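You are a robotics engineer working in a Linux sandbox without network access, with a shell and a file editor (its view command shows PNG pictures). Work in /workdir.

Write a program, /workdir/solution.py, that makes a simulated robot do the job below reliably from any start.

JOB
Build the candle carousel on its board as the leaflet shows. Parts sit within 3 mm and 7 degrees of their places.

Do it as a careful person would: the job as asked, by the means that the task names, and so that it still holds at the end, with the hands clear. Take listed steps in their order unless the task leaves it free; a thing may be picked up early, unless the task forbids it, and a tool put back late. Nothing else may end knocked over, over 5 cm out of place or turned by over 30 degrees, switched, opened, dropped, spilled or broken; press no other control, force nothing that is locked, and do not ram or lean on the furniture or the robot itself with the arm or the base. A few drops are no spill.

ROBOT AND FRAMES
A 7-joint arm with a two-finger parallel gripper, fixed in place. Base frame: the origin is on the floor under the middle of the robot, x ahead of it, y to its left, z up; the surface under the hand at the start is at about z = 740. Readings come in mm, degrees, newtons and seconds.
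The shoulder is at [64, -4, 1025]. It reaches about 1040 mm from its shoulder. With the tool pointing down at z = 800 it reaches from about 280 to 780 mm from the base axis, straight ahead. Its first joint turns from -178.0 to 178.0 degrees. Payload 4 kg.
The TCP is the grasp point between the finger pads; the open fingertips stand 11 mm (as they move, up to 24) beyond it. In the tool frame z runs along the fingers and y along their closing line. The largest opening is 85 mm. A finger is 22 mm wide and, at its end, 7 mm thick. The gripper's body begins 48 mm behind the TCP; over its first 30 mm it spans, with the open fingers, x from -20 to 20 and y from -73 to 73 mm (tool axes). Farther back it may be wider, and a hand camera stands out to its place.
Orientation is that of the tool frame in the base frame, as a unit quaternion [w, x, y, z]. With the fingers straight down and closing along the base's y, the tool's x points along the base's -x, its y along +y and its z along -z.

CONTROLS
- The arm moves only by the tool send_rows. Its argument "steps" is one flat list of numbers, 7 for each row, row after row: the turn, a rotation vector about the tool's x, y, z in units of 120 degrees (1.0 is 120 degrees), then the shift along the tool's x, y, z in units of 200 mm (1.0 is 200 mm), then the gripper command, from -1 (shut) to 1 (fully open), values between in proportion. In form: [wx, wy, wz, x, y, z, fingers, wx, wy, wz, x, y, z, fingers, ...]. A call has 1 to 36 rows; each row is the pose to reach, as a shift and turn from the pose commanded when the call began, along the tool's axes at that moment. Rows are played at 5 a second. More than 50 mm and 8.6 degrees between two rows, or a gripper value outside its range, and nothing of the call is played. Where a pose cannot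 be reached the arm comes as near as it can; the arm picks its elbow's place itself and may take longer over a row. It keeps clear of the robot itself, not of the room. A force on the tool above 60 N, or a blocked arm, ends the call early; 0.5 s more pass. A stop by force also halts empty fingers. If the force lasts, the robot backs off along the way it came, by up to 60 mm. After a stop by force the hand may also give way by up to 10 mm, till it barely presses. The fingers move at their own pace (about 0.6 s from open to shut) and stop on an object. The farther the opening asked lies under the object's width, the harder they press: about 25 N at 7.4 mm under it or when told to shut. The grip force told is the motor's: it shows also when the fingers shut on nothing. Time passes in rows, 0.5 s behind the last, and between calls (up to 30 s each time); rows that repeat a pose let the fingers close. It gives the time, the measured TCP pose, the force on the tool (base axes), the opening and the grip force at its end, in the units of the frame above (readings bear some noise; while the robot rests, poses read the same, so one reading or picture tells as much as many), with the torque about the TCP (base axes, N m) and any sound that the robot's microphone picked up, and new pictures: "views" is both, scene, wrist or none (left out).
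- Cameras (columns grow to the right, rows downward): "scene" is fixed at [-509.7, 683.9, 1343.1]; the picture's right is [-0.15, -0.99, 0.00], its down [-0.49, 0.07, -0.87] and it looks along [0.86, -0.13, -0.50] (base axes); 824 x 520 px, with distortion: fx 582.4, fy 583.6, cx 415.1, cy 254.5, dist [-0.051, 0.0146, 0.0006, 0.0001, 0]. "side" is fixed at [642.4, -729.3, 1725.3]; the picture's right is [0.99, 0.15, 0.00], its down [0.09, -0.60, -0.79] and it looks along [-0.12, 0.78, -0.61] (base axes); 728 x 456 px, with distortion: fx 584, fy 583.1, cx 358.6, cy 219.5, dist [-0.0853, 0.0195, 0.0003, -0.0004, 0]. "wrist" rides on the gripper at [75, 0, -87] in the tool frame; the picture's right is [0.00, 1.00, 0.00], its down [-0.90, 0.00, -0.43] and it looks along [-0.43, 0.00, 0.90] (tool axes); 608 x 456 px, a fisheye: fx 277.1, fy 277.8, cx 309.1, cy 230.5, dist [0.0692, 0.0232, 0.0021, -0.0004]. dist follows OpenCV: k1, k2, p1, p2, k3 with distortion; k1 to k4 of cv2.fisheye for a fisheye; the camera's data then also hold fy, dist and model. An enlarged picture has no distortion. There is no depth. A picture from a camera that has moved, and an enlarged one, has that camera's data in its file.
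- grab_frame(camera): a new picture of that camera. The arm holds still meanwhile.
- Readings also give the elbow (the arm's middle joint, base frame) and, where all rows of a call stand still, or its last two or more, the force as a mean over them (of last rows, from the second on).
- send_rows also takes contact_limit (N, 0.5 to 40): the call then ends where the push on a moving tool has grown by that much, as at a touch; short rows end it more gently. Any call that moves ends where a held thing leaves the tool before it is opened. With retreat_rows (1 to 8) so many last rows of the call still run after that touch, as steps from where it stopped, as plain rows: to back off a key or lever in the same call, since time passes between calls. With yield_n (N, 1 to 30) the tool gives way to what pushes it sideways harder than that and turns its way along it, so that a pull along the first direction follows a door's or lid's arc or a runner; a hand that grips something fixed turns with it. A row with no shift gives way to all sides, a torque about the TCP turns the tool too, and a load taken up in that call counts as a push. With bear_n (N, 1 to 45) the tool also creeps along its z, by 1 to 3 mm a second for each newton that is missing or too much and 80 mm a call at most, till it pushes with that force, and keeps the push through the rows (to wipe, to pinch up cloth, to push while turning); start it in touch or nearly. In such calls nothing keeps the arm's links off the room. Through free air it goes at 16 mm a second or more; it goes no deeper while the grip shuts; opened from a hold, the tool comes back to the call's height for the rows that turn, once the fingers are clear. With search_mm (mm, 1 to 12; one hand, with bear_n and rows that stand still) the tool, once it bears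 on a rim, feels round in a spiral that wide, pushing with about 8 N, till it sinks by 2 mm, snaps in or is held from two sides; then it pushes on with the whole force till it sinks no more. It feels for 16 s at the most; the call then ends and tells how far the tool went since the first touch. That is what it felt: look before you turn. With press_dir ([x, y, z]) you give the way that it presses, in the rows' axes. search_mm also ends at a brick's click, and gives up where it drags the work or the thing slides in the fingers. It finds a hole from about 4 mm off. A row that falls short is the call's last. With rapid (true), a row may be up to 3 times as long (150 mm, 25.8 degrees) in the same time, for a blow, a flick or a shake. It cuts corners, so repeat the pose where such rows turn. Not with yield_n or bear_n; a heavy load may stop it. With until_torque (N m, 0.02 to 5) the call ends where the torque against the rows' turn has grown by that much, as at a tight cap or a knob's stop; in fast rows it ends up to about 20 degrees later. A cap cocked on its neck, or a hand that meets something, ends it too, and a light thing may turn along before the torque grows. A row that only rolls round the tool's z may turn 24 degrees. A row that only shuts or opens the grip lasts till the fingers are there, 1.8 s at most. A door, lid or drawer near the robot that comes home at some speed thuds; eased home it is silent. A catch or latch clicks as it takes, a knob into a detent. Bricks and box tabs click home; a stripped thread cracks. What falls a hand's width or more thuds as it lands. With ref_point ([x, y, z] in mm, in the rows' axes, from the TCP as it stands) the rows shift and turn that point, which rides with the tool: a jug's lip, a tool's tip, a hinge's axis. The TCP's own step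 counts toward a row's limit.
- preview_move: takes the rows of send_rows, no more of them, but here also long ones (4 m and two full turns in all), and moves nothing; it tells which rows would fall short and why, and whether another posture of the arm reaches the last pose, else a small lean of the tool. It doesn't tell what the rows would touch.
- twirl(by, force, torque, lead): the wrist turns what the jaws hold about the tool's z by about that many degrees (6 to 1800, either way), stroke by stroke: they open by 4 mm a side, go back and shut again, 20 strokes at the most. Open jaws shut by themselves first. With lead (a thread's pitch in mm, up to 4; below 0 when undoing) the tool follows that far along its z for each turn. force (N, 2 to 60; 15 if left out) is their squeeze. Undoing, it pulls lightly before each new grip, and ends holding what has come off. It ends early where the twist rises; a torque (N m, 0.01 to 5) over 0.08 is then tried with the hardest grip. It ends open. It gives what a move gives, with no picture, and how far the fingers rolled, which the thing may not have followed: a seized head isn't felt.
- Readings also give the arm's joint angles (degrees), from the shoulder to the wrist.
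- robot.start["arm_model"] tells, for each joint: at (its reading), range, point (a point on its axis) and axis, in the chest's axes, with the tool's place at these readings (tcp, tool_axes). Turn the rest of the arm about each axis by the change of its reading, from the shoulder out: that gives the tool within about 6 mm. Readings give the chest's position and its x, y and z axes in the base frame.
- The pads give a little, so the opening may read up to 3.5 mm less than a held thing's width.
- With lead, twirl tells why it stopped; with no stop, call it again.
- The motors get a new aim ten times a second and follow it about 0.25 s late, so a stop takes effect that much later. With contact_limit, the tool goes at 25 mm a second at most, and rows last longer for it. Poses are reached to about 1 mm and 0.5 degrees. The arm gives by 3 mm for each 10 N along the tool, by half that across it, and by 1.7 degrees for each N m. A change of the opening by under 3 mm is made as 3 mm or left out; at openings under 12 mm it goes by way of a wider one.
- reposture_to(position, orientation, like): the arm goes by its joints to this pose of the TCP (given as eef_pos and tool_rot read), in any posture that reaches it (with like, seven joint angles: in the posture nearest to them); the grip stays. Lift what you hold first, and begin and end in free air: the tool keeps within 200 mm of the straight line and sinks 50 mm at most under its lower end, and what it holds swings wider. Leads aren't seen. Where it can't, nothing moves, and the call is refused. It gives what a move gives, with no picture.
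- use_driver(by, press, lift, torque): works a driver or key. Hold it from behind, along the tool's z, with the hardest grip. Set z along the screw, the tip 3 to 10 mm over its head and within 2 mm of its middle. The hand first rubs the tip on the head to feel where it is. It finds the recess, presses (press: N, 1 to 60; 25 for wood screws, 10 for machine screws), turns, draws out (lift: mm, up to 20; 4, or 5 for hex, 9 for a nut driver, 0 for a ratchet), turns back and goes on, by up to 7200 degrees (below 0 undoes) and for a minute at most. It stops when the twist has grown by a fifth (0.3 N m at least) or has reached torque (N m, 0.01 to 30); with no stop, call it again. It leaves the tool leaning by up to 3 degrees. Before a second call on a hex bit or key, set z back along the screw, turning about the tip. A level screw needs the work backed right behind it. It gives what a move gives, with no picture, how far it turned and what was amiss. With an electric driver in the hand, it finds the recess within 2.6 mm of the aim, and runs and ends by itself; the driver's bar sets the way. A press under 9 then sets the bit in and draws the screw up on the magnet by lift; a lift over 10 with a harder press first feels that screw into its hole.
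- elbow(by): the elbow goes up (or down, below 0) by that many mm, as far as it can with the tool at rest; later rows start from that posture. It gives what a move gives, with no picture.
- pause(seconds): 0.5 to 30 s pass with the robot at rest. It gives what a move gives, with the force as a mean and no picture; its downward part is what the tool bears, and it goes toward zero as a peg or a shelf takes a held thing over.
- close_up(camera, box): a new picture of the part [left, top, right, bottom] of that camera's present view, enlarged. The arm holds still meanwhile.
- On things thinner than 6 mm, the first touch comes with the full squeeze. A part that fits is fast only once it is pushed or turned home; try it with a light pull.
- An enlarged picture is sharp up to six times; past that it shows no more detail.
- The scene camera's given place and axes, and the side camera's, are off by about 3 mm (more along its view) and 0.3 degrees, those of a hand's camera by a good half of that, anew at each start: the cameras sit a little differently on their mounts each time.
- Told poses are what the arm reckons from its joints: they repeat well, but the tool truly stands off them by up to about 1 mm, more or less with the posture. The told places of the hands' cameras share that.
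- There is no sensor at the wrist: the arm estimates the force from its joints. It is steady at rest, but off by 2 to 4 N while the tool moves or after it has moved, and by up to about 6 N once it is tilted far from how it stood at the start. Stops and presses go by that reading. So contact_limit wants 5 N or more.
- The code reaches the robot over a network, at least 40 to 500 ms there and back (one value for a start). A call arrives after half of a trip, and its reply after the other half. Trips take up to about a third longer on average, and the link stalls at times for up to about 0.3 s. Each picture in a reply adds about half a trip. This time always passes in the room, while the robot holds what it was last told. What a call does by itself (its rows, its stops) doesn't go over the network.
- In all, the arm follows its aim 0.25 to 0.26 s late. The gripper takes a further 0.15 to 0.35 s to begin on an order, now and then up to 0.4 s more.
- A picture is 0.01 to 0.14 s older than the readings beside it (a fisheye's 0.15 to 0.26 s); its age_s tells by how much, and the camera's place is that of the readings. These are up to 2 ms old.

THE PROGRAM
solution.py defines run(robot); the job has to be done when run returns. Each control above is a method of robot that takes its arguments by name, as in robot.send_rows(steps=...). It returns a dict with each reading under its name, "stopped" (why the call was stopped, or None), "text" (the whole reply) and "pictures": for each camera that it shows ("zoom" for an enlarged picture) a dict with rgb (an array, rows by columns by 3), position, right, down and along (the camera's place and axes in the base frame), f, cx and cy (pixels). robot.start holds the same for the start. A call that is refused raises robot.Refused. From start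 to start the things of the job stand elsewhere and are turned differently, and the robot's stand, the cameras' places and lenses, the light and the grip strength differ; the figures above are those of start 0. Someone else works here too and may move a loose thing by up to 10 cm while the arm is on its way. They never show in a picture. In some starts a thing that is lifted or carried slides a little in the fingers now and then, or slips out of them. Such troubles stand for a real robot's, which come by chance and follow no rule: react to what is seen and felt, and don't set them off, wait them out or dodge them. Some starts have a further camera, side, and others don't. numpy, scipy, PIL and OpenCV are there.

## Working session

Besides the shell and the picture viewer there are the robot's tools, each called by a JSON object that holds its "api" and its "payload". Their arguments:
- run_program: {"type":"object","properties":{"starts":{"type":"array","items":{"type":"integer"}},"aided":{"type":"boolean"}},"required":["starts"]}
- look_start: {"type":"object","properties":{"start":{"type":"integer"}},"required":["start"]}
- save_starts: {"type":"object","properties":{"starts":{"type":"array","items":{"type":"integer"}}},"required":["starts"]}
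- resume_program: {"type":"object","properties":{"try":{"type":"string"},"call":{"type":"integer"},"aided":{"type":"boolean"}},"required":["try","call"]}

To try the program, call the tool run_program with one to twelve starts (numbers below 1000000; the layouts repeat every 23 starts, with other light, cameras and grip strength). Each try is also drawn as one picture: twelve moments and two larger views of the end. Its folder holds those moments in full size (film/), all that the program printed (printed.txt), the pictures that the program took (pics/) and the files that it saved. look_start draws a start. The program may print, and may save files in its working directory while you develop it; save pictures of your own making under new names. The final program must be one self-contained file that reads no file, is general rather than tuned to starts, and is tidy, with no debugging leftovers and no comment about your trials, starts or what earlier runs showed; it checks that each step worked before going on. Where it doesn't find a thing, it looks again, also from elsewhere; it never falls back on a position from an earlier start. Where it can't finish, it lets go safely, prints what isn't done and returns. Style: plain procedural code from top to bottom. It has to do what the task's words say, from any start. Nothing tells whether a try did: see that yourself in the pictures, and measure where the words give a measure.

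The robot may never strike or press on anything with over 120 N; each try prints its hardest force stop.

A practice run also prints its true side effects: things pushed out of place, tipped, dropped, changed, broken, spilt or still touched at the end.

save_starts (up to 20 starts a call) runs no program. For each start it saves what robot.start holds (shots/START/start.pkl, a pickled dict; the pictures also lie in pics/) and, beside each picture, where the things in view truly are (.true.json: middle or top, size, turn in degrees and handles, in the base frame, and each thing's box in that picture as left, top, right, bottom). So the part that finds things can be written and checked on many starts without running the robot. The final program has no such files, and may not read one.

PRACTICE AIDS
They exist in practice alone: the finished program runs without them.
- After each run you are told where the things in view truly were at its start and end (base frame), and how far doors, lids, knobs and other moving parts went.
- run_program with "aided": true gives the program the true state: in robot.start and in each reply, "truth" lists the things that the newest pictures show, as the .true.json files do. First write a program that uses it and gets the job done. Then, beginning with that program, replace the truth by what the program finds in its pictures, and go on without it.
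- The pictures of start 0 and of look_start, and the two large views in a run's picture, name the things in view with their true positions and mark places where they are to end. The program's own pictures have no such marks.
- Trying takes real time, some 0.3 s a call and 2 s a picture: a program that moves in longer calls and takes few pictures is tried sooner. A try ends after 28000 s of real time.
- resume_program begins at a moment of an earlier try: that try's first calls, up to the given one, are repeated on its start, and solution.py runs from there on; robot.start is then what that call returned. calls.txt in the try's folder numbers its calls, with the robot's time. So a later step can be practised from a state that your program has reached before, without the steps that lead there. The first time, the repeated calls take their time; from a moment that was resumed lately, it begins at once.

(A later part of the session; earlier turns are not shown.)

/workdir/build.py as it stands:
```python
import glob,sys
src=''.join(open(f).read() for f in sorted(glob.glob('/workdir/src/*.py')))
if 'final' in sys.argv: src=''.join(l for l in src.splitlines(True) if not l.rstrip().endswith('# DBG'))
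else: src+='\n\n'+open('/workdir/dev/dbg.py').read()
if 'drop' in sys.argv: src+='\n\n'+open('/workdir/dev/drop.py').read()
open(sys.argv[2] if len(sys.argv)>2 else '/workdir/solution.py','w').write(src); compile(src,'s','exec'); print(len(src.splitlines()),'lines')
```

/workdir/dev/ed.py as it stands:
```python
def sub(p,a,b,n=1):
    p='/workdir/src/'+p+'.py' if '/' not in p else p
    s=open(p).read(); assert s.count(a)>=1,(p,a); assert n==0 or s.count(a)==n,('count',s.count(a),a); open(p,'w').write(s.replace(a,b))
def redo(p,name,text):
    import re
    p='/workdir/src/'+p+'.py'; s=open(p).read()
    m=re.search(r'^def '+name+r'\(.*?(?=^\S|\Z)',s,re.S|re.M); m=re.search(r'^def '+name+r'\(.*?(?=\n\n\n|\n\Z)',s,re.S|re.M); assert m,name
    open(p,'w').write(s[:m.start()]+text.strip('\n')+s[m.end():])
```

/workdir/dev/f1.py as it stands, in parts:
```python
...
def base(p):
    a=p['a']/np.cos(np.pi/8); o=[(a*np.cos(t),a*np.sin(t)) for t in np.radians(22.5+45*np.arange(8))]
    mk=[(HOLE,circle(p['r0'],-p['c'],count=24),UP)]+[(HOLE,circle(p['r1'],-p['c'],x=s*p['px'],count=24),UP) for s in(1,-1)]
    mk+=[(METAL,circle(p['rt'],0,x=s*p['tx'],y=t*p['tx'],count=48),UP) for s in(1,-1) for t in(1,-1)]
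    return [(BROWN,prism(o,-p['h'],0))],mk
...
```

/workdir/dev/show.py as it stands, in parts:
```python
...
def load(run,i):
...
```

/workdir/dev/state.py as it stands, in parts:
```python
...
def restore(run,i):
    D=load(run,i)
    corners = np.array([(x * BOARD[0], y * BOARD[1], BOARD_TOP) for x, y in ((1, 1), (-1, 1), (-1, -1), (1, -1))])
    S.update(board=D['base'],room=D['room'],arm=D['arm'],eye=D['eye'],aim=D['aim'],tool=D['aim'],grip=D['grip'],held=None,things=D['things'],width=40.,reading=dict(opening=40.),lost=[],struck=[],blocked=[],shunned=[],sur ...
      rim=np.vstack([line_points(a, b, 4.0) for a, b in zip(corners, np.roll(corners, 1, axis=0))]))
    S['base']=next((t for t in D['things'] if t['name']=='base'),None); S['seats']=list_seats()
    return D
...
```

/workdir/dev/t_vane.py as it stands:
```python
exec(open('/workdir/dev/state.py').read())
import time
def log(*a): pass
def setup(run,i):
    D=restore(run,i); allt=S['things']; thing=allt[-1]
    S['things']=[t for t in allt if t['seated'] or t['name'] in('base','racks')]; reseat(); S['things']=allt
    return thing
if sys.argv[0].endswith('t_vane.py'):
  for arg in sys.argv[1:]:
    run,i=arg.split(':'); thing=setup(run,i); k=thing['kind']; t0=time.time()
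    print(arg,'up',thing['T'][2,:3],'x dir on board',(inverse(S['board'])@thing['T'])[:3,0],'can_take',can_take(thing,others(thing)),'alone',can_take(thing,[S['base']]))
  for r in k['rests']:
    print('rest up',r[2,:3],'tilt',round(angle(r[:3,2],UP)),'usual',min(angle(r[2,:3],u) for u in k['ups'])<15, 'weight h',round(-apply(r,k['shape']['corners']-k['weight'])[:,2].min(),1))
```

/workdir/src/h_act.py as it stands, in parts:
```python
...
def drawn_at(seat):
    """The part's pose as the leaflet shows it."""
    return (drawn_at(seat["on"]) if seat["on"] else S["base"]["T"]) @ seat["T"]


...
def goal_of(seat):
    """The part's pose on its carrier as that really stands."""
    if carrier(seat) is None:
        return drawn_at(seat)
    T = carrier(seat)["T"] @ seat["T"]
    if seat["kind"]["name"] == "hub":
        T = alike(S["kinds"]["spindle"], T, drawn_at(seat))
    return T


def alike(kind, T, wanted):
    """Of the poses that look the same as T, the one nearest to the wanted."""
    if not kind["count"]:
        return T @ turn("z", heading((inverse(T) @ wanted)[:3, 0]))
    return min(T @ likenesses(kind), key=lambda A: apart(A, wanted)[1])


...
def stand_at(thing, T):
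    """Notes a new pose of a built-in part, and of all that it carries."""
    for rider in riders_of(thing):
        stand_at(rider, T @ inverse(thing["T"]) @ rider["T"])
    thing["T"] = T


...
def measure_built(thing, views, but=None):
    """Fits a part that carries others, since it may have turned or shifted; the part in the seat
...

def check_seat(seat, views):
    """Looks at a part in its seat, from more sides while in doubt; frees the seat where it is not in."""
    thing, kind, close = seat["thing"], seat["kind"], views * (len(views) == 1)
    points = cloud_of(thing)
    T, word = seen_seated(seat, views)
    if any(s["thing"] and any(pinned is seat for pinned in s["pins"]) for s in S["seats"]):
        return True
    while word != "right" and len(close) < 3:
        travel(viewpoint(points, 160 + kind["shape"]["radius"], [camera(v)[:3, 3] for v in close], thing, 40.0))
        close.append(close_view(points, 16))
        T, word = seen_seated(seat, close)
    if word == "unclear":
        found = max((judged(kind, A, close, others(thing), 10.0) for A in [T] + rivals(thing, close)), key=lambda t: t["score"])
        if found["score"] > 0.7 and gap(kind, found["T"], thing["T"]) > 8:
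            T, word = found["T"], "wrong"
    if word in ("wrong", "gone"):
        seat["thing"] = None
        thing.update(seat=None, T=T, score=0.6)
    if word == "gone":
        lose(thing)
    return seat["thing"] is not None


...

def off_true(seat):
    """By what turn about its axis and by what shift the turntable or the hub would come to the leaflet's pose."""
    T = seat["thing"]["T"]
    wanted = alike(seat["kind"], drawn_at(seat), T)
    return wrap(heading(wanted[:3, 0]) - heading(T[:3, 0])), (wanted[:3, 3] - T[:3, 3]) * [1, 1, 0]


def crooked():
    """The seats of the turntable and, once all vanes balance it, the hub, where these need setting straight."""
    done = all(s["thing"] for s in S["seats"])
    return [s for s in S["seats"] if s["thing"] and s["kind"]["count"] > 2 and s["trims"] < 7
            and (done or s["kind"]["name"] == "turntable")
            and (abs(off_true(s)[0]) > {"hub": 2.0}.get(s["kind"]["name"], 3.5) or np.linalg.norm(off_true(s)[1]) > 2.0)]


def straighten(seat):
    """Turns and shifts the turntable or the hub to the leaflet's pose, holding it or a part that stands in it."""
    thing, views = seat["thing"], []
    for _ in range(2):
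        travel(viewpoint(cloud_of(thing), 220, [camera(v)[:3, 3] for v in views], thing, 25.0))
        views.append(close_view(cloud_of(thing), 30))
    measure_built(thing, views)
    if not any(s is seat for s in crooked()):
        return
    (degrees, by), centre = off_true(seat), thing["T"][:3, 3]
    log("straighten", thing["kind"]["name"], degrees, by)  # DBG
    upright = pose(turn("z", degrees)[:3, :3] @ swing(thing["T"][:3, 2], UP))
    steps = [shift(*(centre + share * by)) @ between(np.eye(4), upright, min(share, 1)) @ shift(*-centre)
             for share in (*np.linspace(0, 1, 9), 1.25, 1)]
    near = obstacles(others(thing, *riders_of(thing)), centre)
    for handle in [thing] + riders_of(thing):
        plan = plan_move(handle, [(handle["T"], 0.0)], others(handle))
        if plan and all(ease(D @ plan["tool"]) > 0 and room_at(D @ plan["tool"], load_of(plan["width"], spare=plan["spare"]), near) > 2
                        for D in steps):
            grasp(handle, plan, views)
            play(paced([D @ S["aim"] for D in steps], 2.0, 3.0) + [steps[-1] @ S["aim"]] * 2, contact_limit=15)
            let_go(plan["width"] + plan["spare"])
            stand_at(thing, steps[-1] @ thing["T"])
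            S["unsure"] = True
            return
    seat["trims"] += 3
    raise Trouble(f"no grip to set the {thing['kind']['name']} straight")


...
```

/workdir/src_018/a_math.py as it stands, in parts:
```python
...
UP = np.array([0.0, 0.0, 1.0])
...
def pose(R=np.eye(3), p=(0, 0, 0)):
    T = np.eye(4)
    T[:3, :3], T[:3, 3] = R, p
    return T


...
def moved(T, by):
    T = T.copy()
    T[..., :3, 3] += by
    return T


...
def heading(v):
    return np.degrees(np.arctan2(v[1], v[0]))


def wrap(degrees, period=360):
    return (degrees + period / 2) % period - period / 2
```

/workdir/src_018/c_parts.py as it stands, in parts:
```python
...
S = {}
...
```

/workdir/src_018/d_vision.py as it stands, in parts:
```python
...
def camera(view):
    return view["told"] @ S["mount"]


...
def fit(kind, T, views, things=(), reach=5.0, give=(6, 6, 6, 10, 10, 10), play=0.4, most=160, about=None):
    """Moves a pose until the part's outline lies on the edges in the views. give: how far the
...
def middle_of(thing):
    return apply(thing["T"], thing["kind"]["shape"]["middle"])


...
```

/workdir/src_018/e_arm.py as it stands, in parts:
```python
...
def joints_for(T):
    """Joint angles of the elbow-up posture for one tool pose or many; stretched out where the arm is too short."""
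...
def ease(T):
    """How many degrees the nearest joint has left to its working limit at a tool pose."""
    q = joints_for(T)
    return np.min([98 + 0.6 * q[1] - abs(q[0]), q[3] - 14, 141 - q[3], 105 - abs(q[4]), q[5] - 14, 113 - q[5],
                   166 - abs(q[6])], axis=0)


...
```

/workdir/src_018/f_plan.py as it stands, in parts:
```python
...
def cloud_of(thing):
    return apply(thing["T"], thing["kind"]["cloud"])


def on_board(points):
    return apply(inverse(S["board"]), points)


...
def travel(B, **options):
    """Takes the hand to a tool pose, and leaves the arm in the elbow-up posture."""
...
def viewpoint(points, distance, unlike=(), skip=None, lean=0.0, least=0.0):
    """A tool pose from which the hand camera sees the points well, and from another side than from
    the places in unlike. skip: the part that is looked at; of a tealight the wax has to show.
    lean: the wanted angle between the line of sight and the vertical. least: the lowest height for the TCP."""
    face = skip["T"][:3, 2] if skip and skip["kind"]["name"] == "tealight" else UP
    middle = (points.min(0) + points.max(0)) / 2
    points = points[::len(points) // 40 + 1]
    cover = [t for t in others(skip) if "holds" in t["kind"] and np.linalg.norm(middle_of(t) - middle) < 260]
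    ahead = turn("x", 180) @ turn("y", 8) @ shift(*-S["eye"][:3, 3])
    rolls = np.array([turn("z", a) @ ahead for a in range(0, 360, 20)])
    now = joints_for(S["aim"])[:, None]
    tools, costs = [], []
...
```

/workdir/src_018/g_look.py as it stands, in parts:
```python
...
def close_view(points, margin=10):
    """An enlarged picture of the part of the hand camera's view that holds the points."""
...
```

View /workdir/v/s.png

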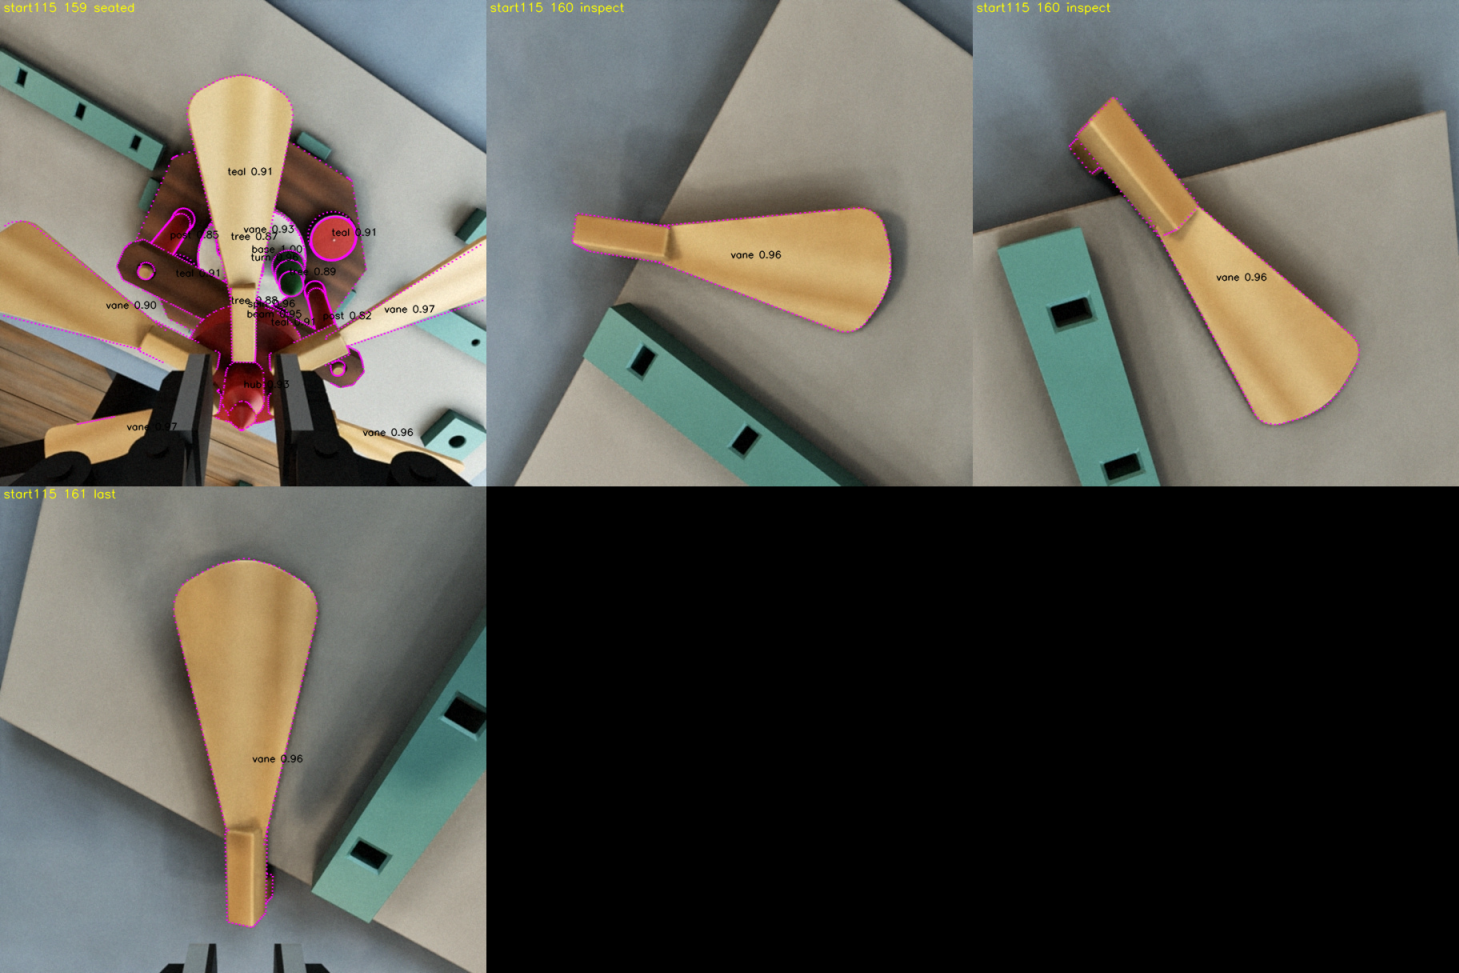

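```bash
cd /workdir; for s in 122 20 115 116 119; do echo == $s; grep -a "^built hub\|^straighten\|^built beam\|^built spindle\|^built base\|=== seat" runs/018_start$s/log.txt | cut -c1-150 | awk '/=== seat (beam|spindle|hub)/{p=1} p' | sed -E 's/moved \[[^]]*\] \[[^]]*\]//; s/ +/ /g' | awk '{k=$1" "$2; if(k!=last || $1=="straighten") print; else keep=$0; last=k}' | tail -32; done
```

```text
== 122
=== seat beam go 1 t 532.1 cpu 54.11
built base share 0.89 yaw -0.05 at [ 0.34 -0.2 -0.14] tilt 0.02
=== seat spindle go 1 t 575.0 cpu 59.15
built beam share 0.92 yaw -0.06 at [ -0.44 1.7 115.02] tilt 0.04
=== seat hub go 1 t 626.4 cpu 61.81
built spindle share 0.93 yaw -0.05 at [-0.08 1.41 18.03] tilt 0.48
built hub share 0.89 yaw 0.03 at [ 0.97 0.95 166.12] tilt 0.44
=== seat vane go 1 t 672.9 cpu 63.74
built hub share 0.97 yaw -0.12 at [ 0.58 1.08 166.27] tilt 0.3
=== seat vane go 1 t 731.6 cpu 67.38
built hub share 0.95 yaw -0.28 at [ 0.89 1.02 166.34] tilt 0.38
=== seat vane go 1 t 779.3 cpu 69.57
built hub share 0.94 yaw -0.03 at [ 0.56 1.73 166.47] tilt 0.36
=== seat vane go 1 t 826.2 cpu 71.57
built hub share 0.97 yaw 0.17 at [ 0.91 1.37 166.5 ] tilt 0.82
=== seat vane go 1 t 870.5 cpu 73.55
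built hub share 0.93 yaw 0.12 at [ 0.57 1.73 166.48] tilt 0.63
=== seat vane go 1 t 914.0 cpu 75.29
built hub share 0.8 yaw 0.04 at [ -0.06 4.88 166.47] tilt 1.37
built base share 0.71 yaw -0.06 at [0.35 0.26 0.24] tilt 0.02
built hub share 0.82 yaw -0.21 at [ 0.52 2.21 167.08] tilt 1.35
== 20
=== seat beam go 1 t 555.7 cpu 74.46
built base share 0.87 yaw 0.02 at [-0.23 -0.13 0.21] tilt 0.02
=== seat spindle go 1 t 618.5 cpu 81.08
built beam share 0.94 yaw 0.06 at [ 0.27 0.33 115.22] tilt 0.02
=== seat hub go 1 t 757.9 cpu 92.61
built spindle share 0.96 yaw 0.02 at [ 0.31 0.09 18.24] tilt 0.14
built hub share 0.87 yaw 0.03 at [ -0.06 -1.84 166.34] tilt 0.24
=== seat vane go 1 t 801.9 cpu 94.23
built hub share 0.93 yaw 0.33 at [ -0.56 -2.18 166.52] tilt 0.36
=== seat vane go 1 t 850.2 cpu 97.97
built hub share 0.95 yaw 0.39 at [ 0.28 -0.92 166.58] tilt 0.63
=== seat vane go 1 t 904.2 cpu 100.33
built hub share 0.94 yaw 0.36 at [ 0.45 -2.02 166.7 ] tilt 0.82
=== seat vane go 1 t 948.2 cpu 102.76
built hub share 0.9 yaw 0.19 at [ -0.06 -0.64 166.76] tilt 0.48
=== seat vane go 1 t 995.6 cpu 105.06
built hub share 0.84 yaw 0.14 at [ 0.03 -1.48 166.76] tilt 0.76
=== seat vane go 1 t 1039.8 cpu 107.09
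built hub share 0.91 yaw 0.03 at [ -0.71 -1.03 166.72] tilt 0.07
built base share 0.84 yaw -0.08 at [-0.84 0.12 0.34] tilt 0.02
built hub share 0.76 yaw 0.34 at [ -0.35 -2.36 166.81] tilt 0.55
straighten hub -0.32 [ 1.03 2.17 -0. ]
built base share 0.77 yaw -0.07 at [-0.88 -0.06 0.38] tilt 0.02
built hub share 0.78 yaw -0.14 at [ 0.01 -1.66 166.45] tilt 0.53
== 115
=== seat beam go 1 t 677.6 cpu 72.65
built base share 0.91 yaw 0.0 at [ 0.8 0.05 -0.28] tilt 0.02
=== seat beam go 2 t 738.8 cpu 94.85
built base share 0.89 yaw 0.0 at [ 0.66 0.07 -0.11] tilt 0.02
=== seat spindle go 1 t 790.9 cpu 96.36
built beam share 0.92 yaw 0.08 at [ 0.65 0.79 114.89] tilt 0.02
=== seat hub go 1 t 890.5 cpu 100.42
built spindle share 0.94 yaw 0.0 at [ 0.79 0.59 17.92] tilt 0.14
built hub share 0.9 yaw -0.0 at [ 0.88 -0.16 166.01] tilt 0.06
=== seat vane go 1 t 939.9 cpu 102.61
built hub share 0.87 yaw 0.01 at [ 1.14 -0.19 166.09] tilt 0.12
=== seat vane go 1 t 991.7 cpu 105.6
built hub share 0.87 yaw -0.41 at [ 1.62 0.29 166.26] tilt 0.31
=== seat vane go 1 t 1045.4 cpu 107.77
built hub share 0.89 yaw -0.57 at [ 0.94 -0.35 166.42] tilt 0.26
=== seat vane go 1 t 1091.5 cpu 109.79
built hub share 0.92 yaw -0.86 at [ 1.34 1.17 166.49] tilt 0.62
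=== seat vane go 1 t 1138.4 cpu 111.72
built hub share 0.85 yaw -0.93 at [ 0.65 1.8 166.59] tilt 0.67
=== seat vane go 1 t 1249.2 cpu 121.23
built base share 0.89 yaw 0.02 at [ 0.64 -0.15 -0.15] tilt 0.02
built hub share 0.83 yaw -0.79 at [ 0.37 1.74 166.05] tilt 0.87
=== seat vane go 6 t 1429.6 cpu 163.64
built hub share 0.84 yaw -0.97 at [ 0.01 1.95 166.1 ] tilt 0.99
built base share 0.88 yaw 0.0 at [ 0.42 -0.06 -0.16] tilt 0.02
built hub share 0.79 yaw -0.9 at [ 1.2 1.04 166. ] tilt 1.26
== 116
=== seat beam go 1 t 640.2 cpu 66.28
built base share 0.9 yaw 0.65 at [-1.11 -0.5 0.02] tilt 0.02
=== seat spindle go 1 t 686.4 cpu 70.31
built beam share 0.87 yaw 0.65 at [ -1.58 0.38 115.09] tilt 0.03
=== seat hub go 1 t 792.8 cpu 74.55
built spindle share 0.94 yaw 0.65 at [-1.48 0.23 18.1 ] tilt 0.33
built hub share 0.95 yaw 0.68 at [ -0.34 -0.24 166.18] tilt 0.3
=== seat vane go 1 t 837.0 cpu 76.46
built hub share 0.98 yaw 0.48 at [ -0.4 0.42 166.34] tilt 0.27
=== seat vane go 1 t 885.4 cpu 79.7
built hub share 0.97 yaw 0.83 at [ 0.3 -0.14 166.48] tilt 0.7
=== seat vane go 1 t 933.7 cpu 82.01
built hub share 0.96 yaw 0.52 at [ 0.03 0.47 166.56] tilt 0.61
=== seat vane go 1 t 986.6 cpu 84.11
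built hub share 0.95 yaw 0.26 at [ -0.31 0.67 166.64] tilt 0.83
=== seat vane go 1 t 1033.2 cpu 86.34
built hub share 0.89 yaw 0.23 at [ -0.49 0.84 166.67] tilt 0.82
=== seat vane go 1 t 1079.3 cpu 88.37
built hub share 0.66 yaw 0.11 at [ -1.3 3.95 166.65] tilt 1.18
built base share 0.7 yaw 0.55 at [0.21 0.19 0.62] tilt 0.02
built hub share 0.81 yaw 0.23 at [ 0. 0.28 167.54] tilt 1.32
== 119
=== seat beam go 1 t 638.0 cpu 51.7
built base share 0.88 yaw 0.06 at [-0.27 0.2 0.07] tilt 0.01
=== seat spindle go 1 t 688.5 cpu 56.84
built beam share 0.93 yaw 0.24 at [ 0.43 -0.42 115.08] tilt 0.01
=== seat hub go 1 t 764.4 cpu 59.37
built spindle share 0.8 yaw 0.06 at [ 0.83 0.01 18.05] tilt 0.25
built hub share 0.88 yaw 0.07 at [ 0.01 -1. 166.15] tilt 0.2
=== seat vane go 1 t 815.0 cpu 61.51
built hub share 0.94 yaw 0.15 at [ 0.45 -1.14 166.22] tilt 0.27
=== seat vane go 1 t 870.4 cpu 64.09
built hub share 0.97 yaw -0.17 at [ 0.66 -0.59 166.35] tilt 0.36
=== seat vane go 1 t 933.9 cpu 66.47
built hub share 0.96 yaw -0.52 at [ 0.71 -0.63 166.47] tilt 0.36
=== seat vane go 1 t 984.2 cpu 68.62
built hub share 0.93 yaw -0.31 at [ 0.87 -0.24 166.56] tilt 0.39
=== seat vane go 1 t 1038.7 cpu 70.32
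built hub share 0.86 yaw -0.35 at [ 1.62 -2.28 166.42] tilt 0.37
=== seat vane go 3 t 1160.1 cpu 78.97
built hub share 0.84 yaw -0.22 at [ 0.76 -1.12 166.14] tilt 0.75
built base share 0.87 yaw 0.02 at [-0.26 0.09 -0.2 ] tilt 0.01
built hub share 0.86 yaw -0.57 at [ 0.95 -0.77 165.9 ] tilt 0.47
```

```bash
cd /workdir; python -c "
import json;d=json.load(open('shots/0/pics/000_wrist.true.json'));print(str(d)[:400])"; cat > /tmp/t27.py <<'E'
exec(open('/workdir/dev/t_vane.py').read().split("if sys.argv")[0])
import glob,os
for run,i in (('018_start122','147'),):
    D=restore(run,i); views=D['views']; hubfit=S['things'][-1]; S['things']=S['things'][:-1]
    print([t['name'] for t in S['things']])
    for v in views: print('cam',on_board(camera(v)[:3,3]).round())
    hub=hubfit; base=S['base']; rest=[t for t in S['things'] if t['name']!='hub']
    for v in [[v] for v in views]+[views]:
        T,sh=fit(hub['kind'],hub['T'],v,rest,4.0,(5,5,0.01,1,1,.01),0.01,400)
        Tb,sb=fit(base['kind'],base['T'],v,[t for t in S['things'] if t is not base],4.0,(5,5,0.01,.01,.01,1),0.01,400)
        print('hub',on_board(T[:3,3]).round(2),round(sh,2),'base',on_board(Tb[:3,3]).round(2),round(sb,2))
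E
python /tmp/t27.py; python dev/show.py 018_start122 147 f=1 c=3
```

```text
{'time_s': 0.0, 'things': [{'name': 'carousel tealight', 'centre': [20.0, 592.0, 755.0], 'size': [38.0, 38.0, 18.0], 'yaw': 35.0, 'tilt': 22, 'foot_top_z': [737.0, 773.0], 'box': [494, -71, 542, -25]}, {'name': 'carousel tealight', 'centre': [119.0, 520.0, 761.0], 'size': [38.0, 38.0, 18.0], 'yaw': -148.0, 'tilt': 0, 'foot_top_z': [752.0, 769.0], 'box': [449, -11, 494, 35]}, {'name': 'carousel tea
['post', 'post', 'tealight', 'tealight', 'tealight', 'tealight', 'tree', 'tree', 'tree', 'turntable', 'beam', 'spindle', 'vane', 'vane', 'vane', 'vane', 'vane', 'vane']
cam [  71. -258.  344.]
cam [-246. -110.  344.]
cam [ 167. -112.  402.]Traceback (most recent call last):
  File "/tmp/t27.py", line 10, in <module>
    Tb,sb=fit(base['kind'],base['T'],v,[t for t in S['things'] if t is not base],4.0,(5,5,0.01,.01,.01,1),0.01,400)
              ~~~~^^^^^^^^
TypeError: 'NoneType' object is not subscriptable
```

View /workdir/v/s.png

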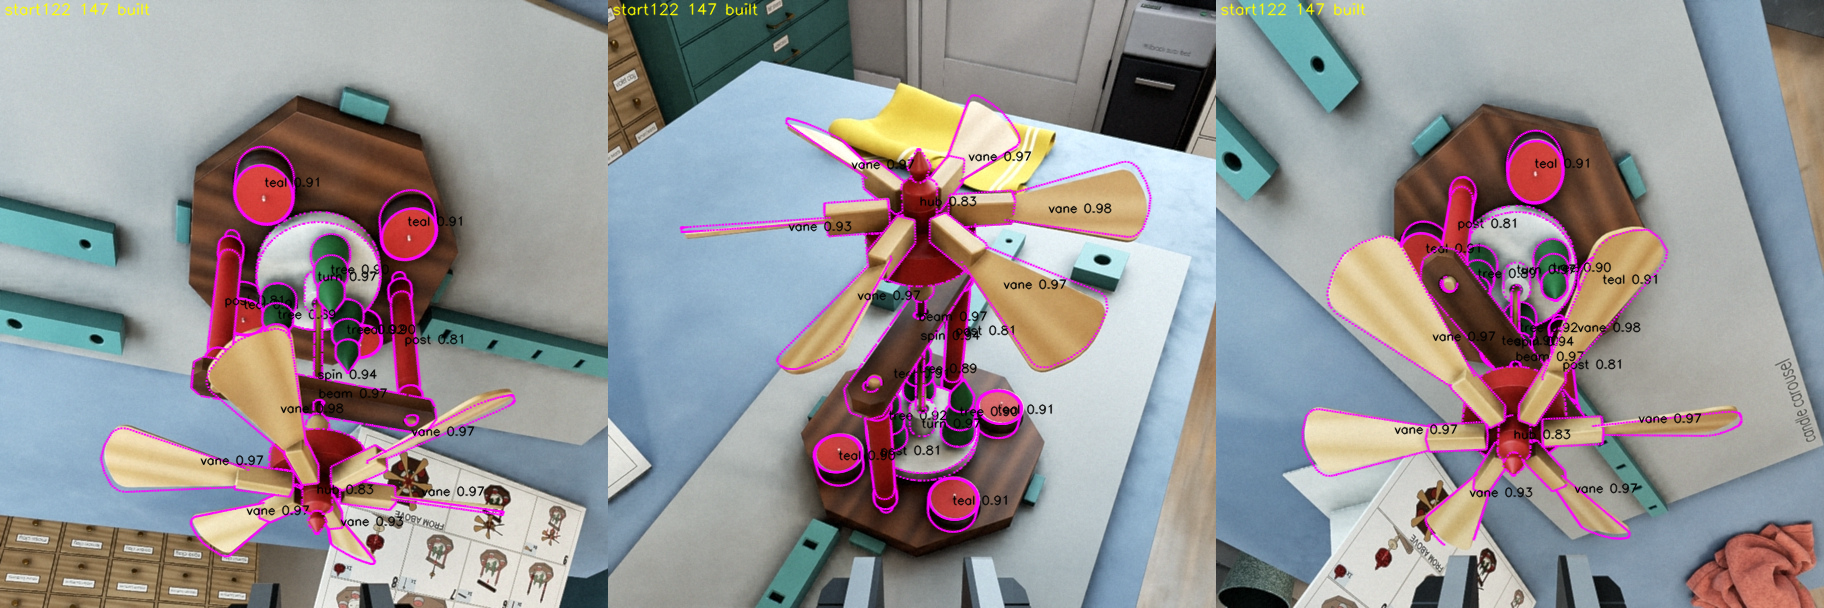

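```bash
cd /workdir; cat > /tmp/e.py <<'E'
exec(open('/workdir/dev/ed.py').read())
redo('h_act','off_true','''def off_true(seat):
    """By what turn about its axis and by what shift the turntable or the hub would come to the leaflet's pose."""
    thing = seat["thing"]
    wanted = dict(thing, T=alike(seat["kind"], drawn_at(seat), thing["T"]))
    return wrap(heading(wanted["T"][:3, 0]) - heading(thing["T"][:3, 0])), (middle_of(wanted) - middle_of(thing)) * [1, 1, 0]
''')
sub('h_act','np.linalg.norm(off_true(s)[1]) > 2.0)]','np.linalg.norm(off_true(s)[1]) > 2.4)]')
sub('h_act','''def straighten(seat):''','''def measure_lean(seat):
    """Measures the hub against the base in one view from straight above, where a lean shows best. Gives the view."""
    hub = seat["thing"]
    stand_at(hub, moved(hub["T"], (drawn_at(seat) - hub["T"])[2, 3] * UP))
    travel(viewpoint(cloud_of(hub), 230, lean=-25.0))
    view = close_view(cloud_of(S["base"]))
    for thing in (S["base"], hub):
        measure_built(thing, [view])
    log("LEAN", off_true(seat)[1], off_true(seat)[0], "from", on_board(camera(view)[:3, 3]))  # DBG
    return view


def straighten(seat):''')
sub('h_act','''    for _ in range(2):
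        travel(viewpoint(cloud_of(thing), 220, [camera(v)[:3, 3] for v in views], thing, 25.0))
        views.append(close_view(cloud_of(thing), 30))
    measure_built(thing, views)
    if not any''','''    if seat["kind"]["name"] == "hub":
        views.append(measure_lean(seat))
    else:
        for _ in range(2):
            travel(viewpoint(cloud_of(thing), 220, [camera(v)[:3, 3] for v in views], thing, 25.0))
            views.append(close_view(cloud_of(thing), 30))
        measure_built(thing, views)
    if not any''')
sub('h_act','''        check_seat(seat, views)
    S["unsure"], S["reviews"] = False, 0''','''        check_seat(seat, views)
    if all(seat["thing"] for seat in S["seats"]):
        measure_lean(S["seats"][-1]["on"])
    S["unsure"], S["reviews"] = False, 0''')
E
python /tmp/e.py; cat > /tmp/t28.py <<'E'
exec(open('/workdir/dev/t_vane.py').read().split("if sys.argv")[0])
import glob,os
for r in sorted(glob.glob('/workdir/runs/018_start*'))+['/workdir/runs/017_start21']:
    run=r.split('/')[-1]; i=os.path.basename(sorted(glob.glob(r+'/keep/*seated*'))[-1])[:3]
    D=restore(run,i); S['reading']['joint angles']=joints_for(S['aim'])
    hub=[t for t in S['things'] if t['name']=='hub'][0]
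    for lean in (0,-25.):
        T=viewpoint(cloud_of(hub),230,lean=lean); print(run,lean,on_board((T@S['eye'])[:3,3]).round(),ease(T).round(),end=' | ')
    print()
E
python /tmp/t28.py; for s in 113 114 116; do echo == $s; dev/lg2 018_start$s | grep -a -B14 -A4 "TROUBLE the hub\|TROUBLE the beam\|TROUBLE the tealight does" | cut -c1-170; done
```

```text
018_start112 0 [ 19. -66. 413.] 32.0 | 018_start112 -25.0 [  2.  -1. 423.] 37.0 | 
018_start113 0 [ 21. -62. 412.] 45.0 | 018_start113 -25.0 [ -2.   1. 422.] 31.0 | 
018_start114 0 [ 54. -38. 411.] 41.0 | 018_start114 -25.0 [ -1.   1. 421.] 35.0 | 
018_start115 0 [ 19. -64. 411.] 45.0 | 018_start115 -25.0 [  1.   1. 421.] 20.0 | 
018_start116 0 [ 17. -65. 413.] 43.0 | 018_start116 -25.0 [  0.   0. 423.] 25.0 | 
018_start117 0 [ 66.  13. 412.] 35.0 | 018_start117 -25.0 [ -0.   1. 422.] 39.0 | 
018_start118 0 [-66.  14. 411.] 34.0 | 018_start118 -25.0 [  0.   3. 421.] 37.0 | 
018_start119 0 [ 56. -40. 411.] 47.0 | 018_start119 -25.0 [  1.  -1. 421.] 31.0 | 
018_start120 0 [-65.  12. 412.] 34.0 | 018_start120 -25.0 [  1.  -0. 422.] 37.0 | 
018_start121 0 [ 67.   7. 412.] 35.0 | 018_start121 -25.0 [ -0.   1. 422.] 33.0 | 
018_start122 0 [ 56. -36. 412.] 37.0 | 018_start122 -25.0 [  0.   2. 422.] 28.0 | 
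018_start20 0 [ 17. -67. 412.] 40.0 | 018_start20 -25.0 [ -0.  -2. 422.] 35.0 | 
017_start21 0 [ 21. -62. 411.] 37.0 | 017_start21 -25.0 [ -2.   1. 421.] 35.0 | 
== 113
held spindle score 0.87 (0.0,) tip moved [-0.14 0.1 0.12] [-0.06 -0.03 0. ] #85
insert spindle (0.0, 0.0) height -0.1 force [-1.8, -0.9, 3.8] side [0.78 -0.38]
seated spindle share 0.67 painted 0.86 yaw -0.05 #86
 stands [0.35 -1.61 -0.98] tilt 1.01
=== seat hub go 1 t 739.1 cpu 77.46
inspect hub [-164.94 -56. 9.14] tilt 0.07 score 0.96 0.98 moved 1.53 #87
 stands [-56.21 164.49 -182.88] tilt 0.07
plan hub 0.55 (0.35, 0.02, 0.18) spare 10.0 tilts 0.07 0.02 tcp in part [-0. -0. 45.]
held hub score 0.9 (0.0,) tip moved [0.3 0.04 0.2 ] [0.12 0.35 -0.03] #89
held hub score 0.93 (0.0,) tip moved [0.07 -0.03 -0.08] [0.06 0.01 0.05] #91
insert hub (0.0, 0.0) height 25.82 force [-0.7, -0.2, -1.6] side [-0.35 0.68]
held hub score 0.8 (9.0,) tip moved [8.65 0.22 -2.27] [-0.26 20.09 0.51] #93
insert hub (0.0, 0.0) height 26.74 force [-0.1, -3.1, 0.7] side [0.24 0.15]
held hub score 0.87 (0.0,) tip moved [-0.03 0.06 -0.08] [0.01 -0.04 -0.06] #95
TROUBLE the hub has turned in the fingers
held hub score 0.94 (0.0,) tip moved [-0.02 -0.02 0.09] [0.02 0.04 0.06] #96
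laid hub 0.94
=== seat hub go 2 t 819.8 cpu 80.85
inspect hub [195.35 -83.84 8.92] tilt 0.22 score 0.97 0.98 moved 0.99 #97
== 114
inspect spindle [164.22 -101.06 -1.81] tilt 87.76 score 0.92 0.93 moved 4.24 #75
plan spindle 4.19 (0.28, 0.54, 3.37) spare 10.0 tilts 15.16 6.57 tcp in part [-19.64 0. 162.5 ]
held spindle score 0.96 (0.0,) tip moved [0.03 -0.09 -0.41] [0.01 0.25 0.09] #77
held spindle score 0.96 (0.0,) tip moved [-0.05 0.05 0.62] [-0.04 -0.29 -0.04] #78
laid spindle -0.23
=== seat beam go 2 t 557.9 cpu 63.22
inspect beam [176.83 -175.51 -16.32] tilt 26.1 score 0.97 0.98 moved 1.03 #79
 stands [1.65 -249.14 -136.96] tilt 26.1
plan beam 3.19 (1.52, 1.13, 0.55) spare 10.0 tilts 37.13 29.98 tcp in part [9.47 0. 31.91]
held beam score 0.85 (0.0,) tip moved [-0.03 -0.21 0.82] [-0.16 -0.12 0.42] #81
held beam score 0.31 (0.0,) tip moved [-0.2 -0.05 -0.53] [0.06 -0.68 0.02] #83
insert beam (0.0, 0.0) height 6.28 force [1.2, 1.8, 3.1] side [0.25 0.27]
held beam score 0.35 (1.0,) tip moved [-1.53 -0.02 -0.57] [0.19 -5.98 0.12] #85
held beam score 0.33 (1.0,) tip moved [-1.47 -0.06 -0.58] [0.31 -6.04 0.13] #86
TROUBLE the beam sits badly in the fingers
held beam score 0.79 (0.0,) tip moved [-1.62 -0.07 -0.4 ] [-0.18 -5.78 0.23] #87
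laid beam -0.22
=== seat beam go 3 t 625.4 cpu 71.03
inspect beam [-183.12 -96.59 -12.37] tilt 3.5 score 0.98 0.98 moved 1.98 #88
== 116
held tealight score 0.91 (0.0,) tip moved [-0.1 0.15 -0.02] [0.14 -0.24 -0. ] #20
held tealight score 0.91 (0.0,) tip moved [-0.06 -0.02 0.06] [0.08 -0.05 -0. ] #22
insert tealight (0.0, 0.0) height -1.79 force [-1.0, -2.3, 0.6] side [-0.33 -0.01]
 stands [-0.71 -0.21 0.04] tilt 0.16
=== seat tealight go 1 t 248.5 cpu 50.17
inspect tealight [-302.83 -134.18 -7.95] tilt 0.09 score 0.91 0.93 moved 3.35 #24
 stands [-308.88 189.46 -10.92] tilt 0.07
plan tealight 0.86 (0.71, 0.0, 0.15) spare 10.0 tilts 0.09 0.02 tcp in part [-0. 0. 32.91]
held tealight score 0.91 (0.0,) tip moved [-0.09 0.21 0.33] [-0.15 -0.03 0. ] #26
held tealight score 0.91 (0.0,) tip moved [-0.07 0.01 0.09] [-0.04 -0.01 0. ] #28
insert tealight (0.0, 0.0) height 0.27 force [-1.7, -6.1, 4.5] side [0.24 -0.5 ]
 stands [-0.37 -0.24 1.79] tilt 6.71
 stands [0.43 -0.25 2.77] tilt 7.28
 stands [0.49 0.11 3.39] tilt 7.59
TROUBLE the tealight does not sit right
 stands [-0.4 -0.28 0.48] tilt 1.48
 stands [0.23 -0.23 0.43] tilt 0.43
 stands [-0.55 0.2 0.39] tilt 0.74
=== seat tealight go 2 t 309.9 cpu 52.63
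```

```bash
cd /workdir; cat > /tmp/e.py <<'E'
exec(open('/workdir/dev/ed.py').read())
sub('f_plan','''    lean: the wanted angle between the line of sight and the vertical. least: the lowest height for the TCP."""''','''    lean: the wanted angle between the line of sight and the vertical; below 0 it insists on the vertical.
    least: the lowest height for the TCP."""''')
E
python /tmp/e.py; python build.py; rm -rf src_019; cp -r src src_019; rm -rf runs/009_* runs/010_* runs/011_* runs/012_*; df -h /workdir | tail -1
```

```text
2334 lines
/dev/vda        252G   16G   66G  20% /
```

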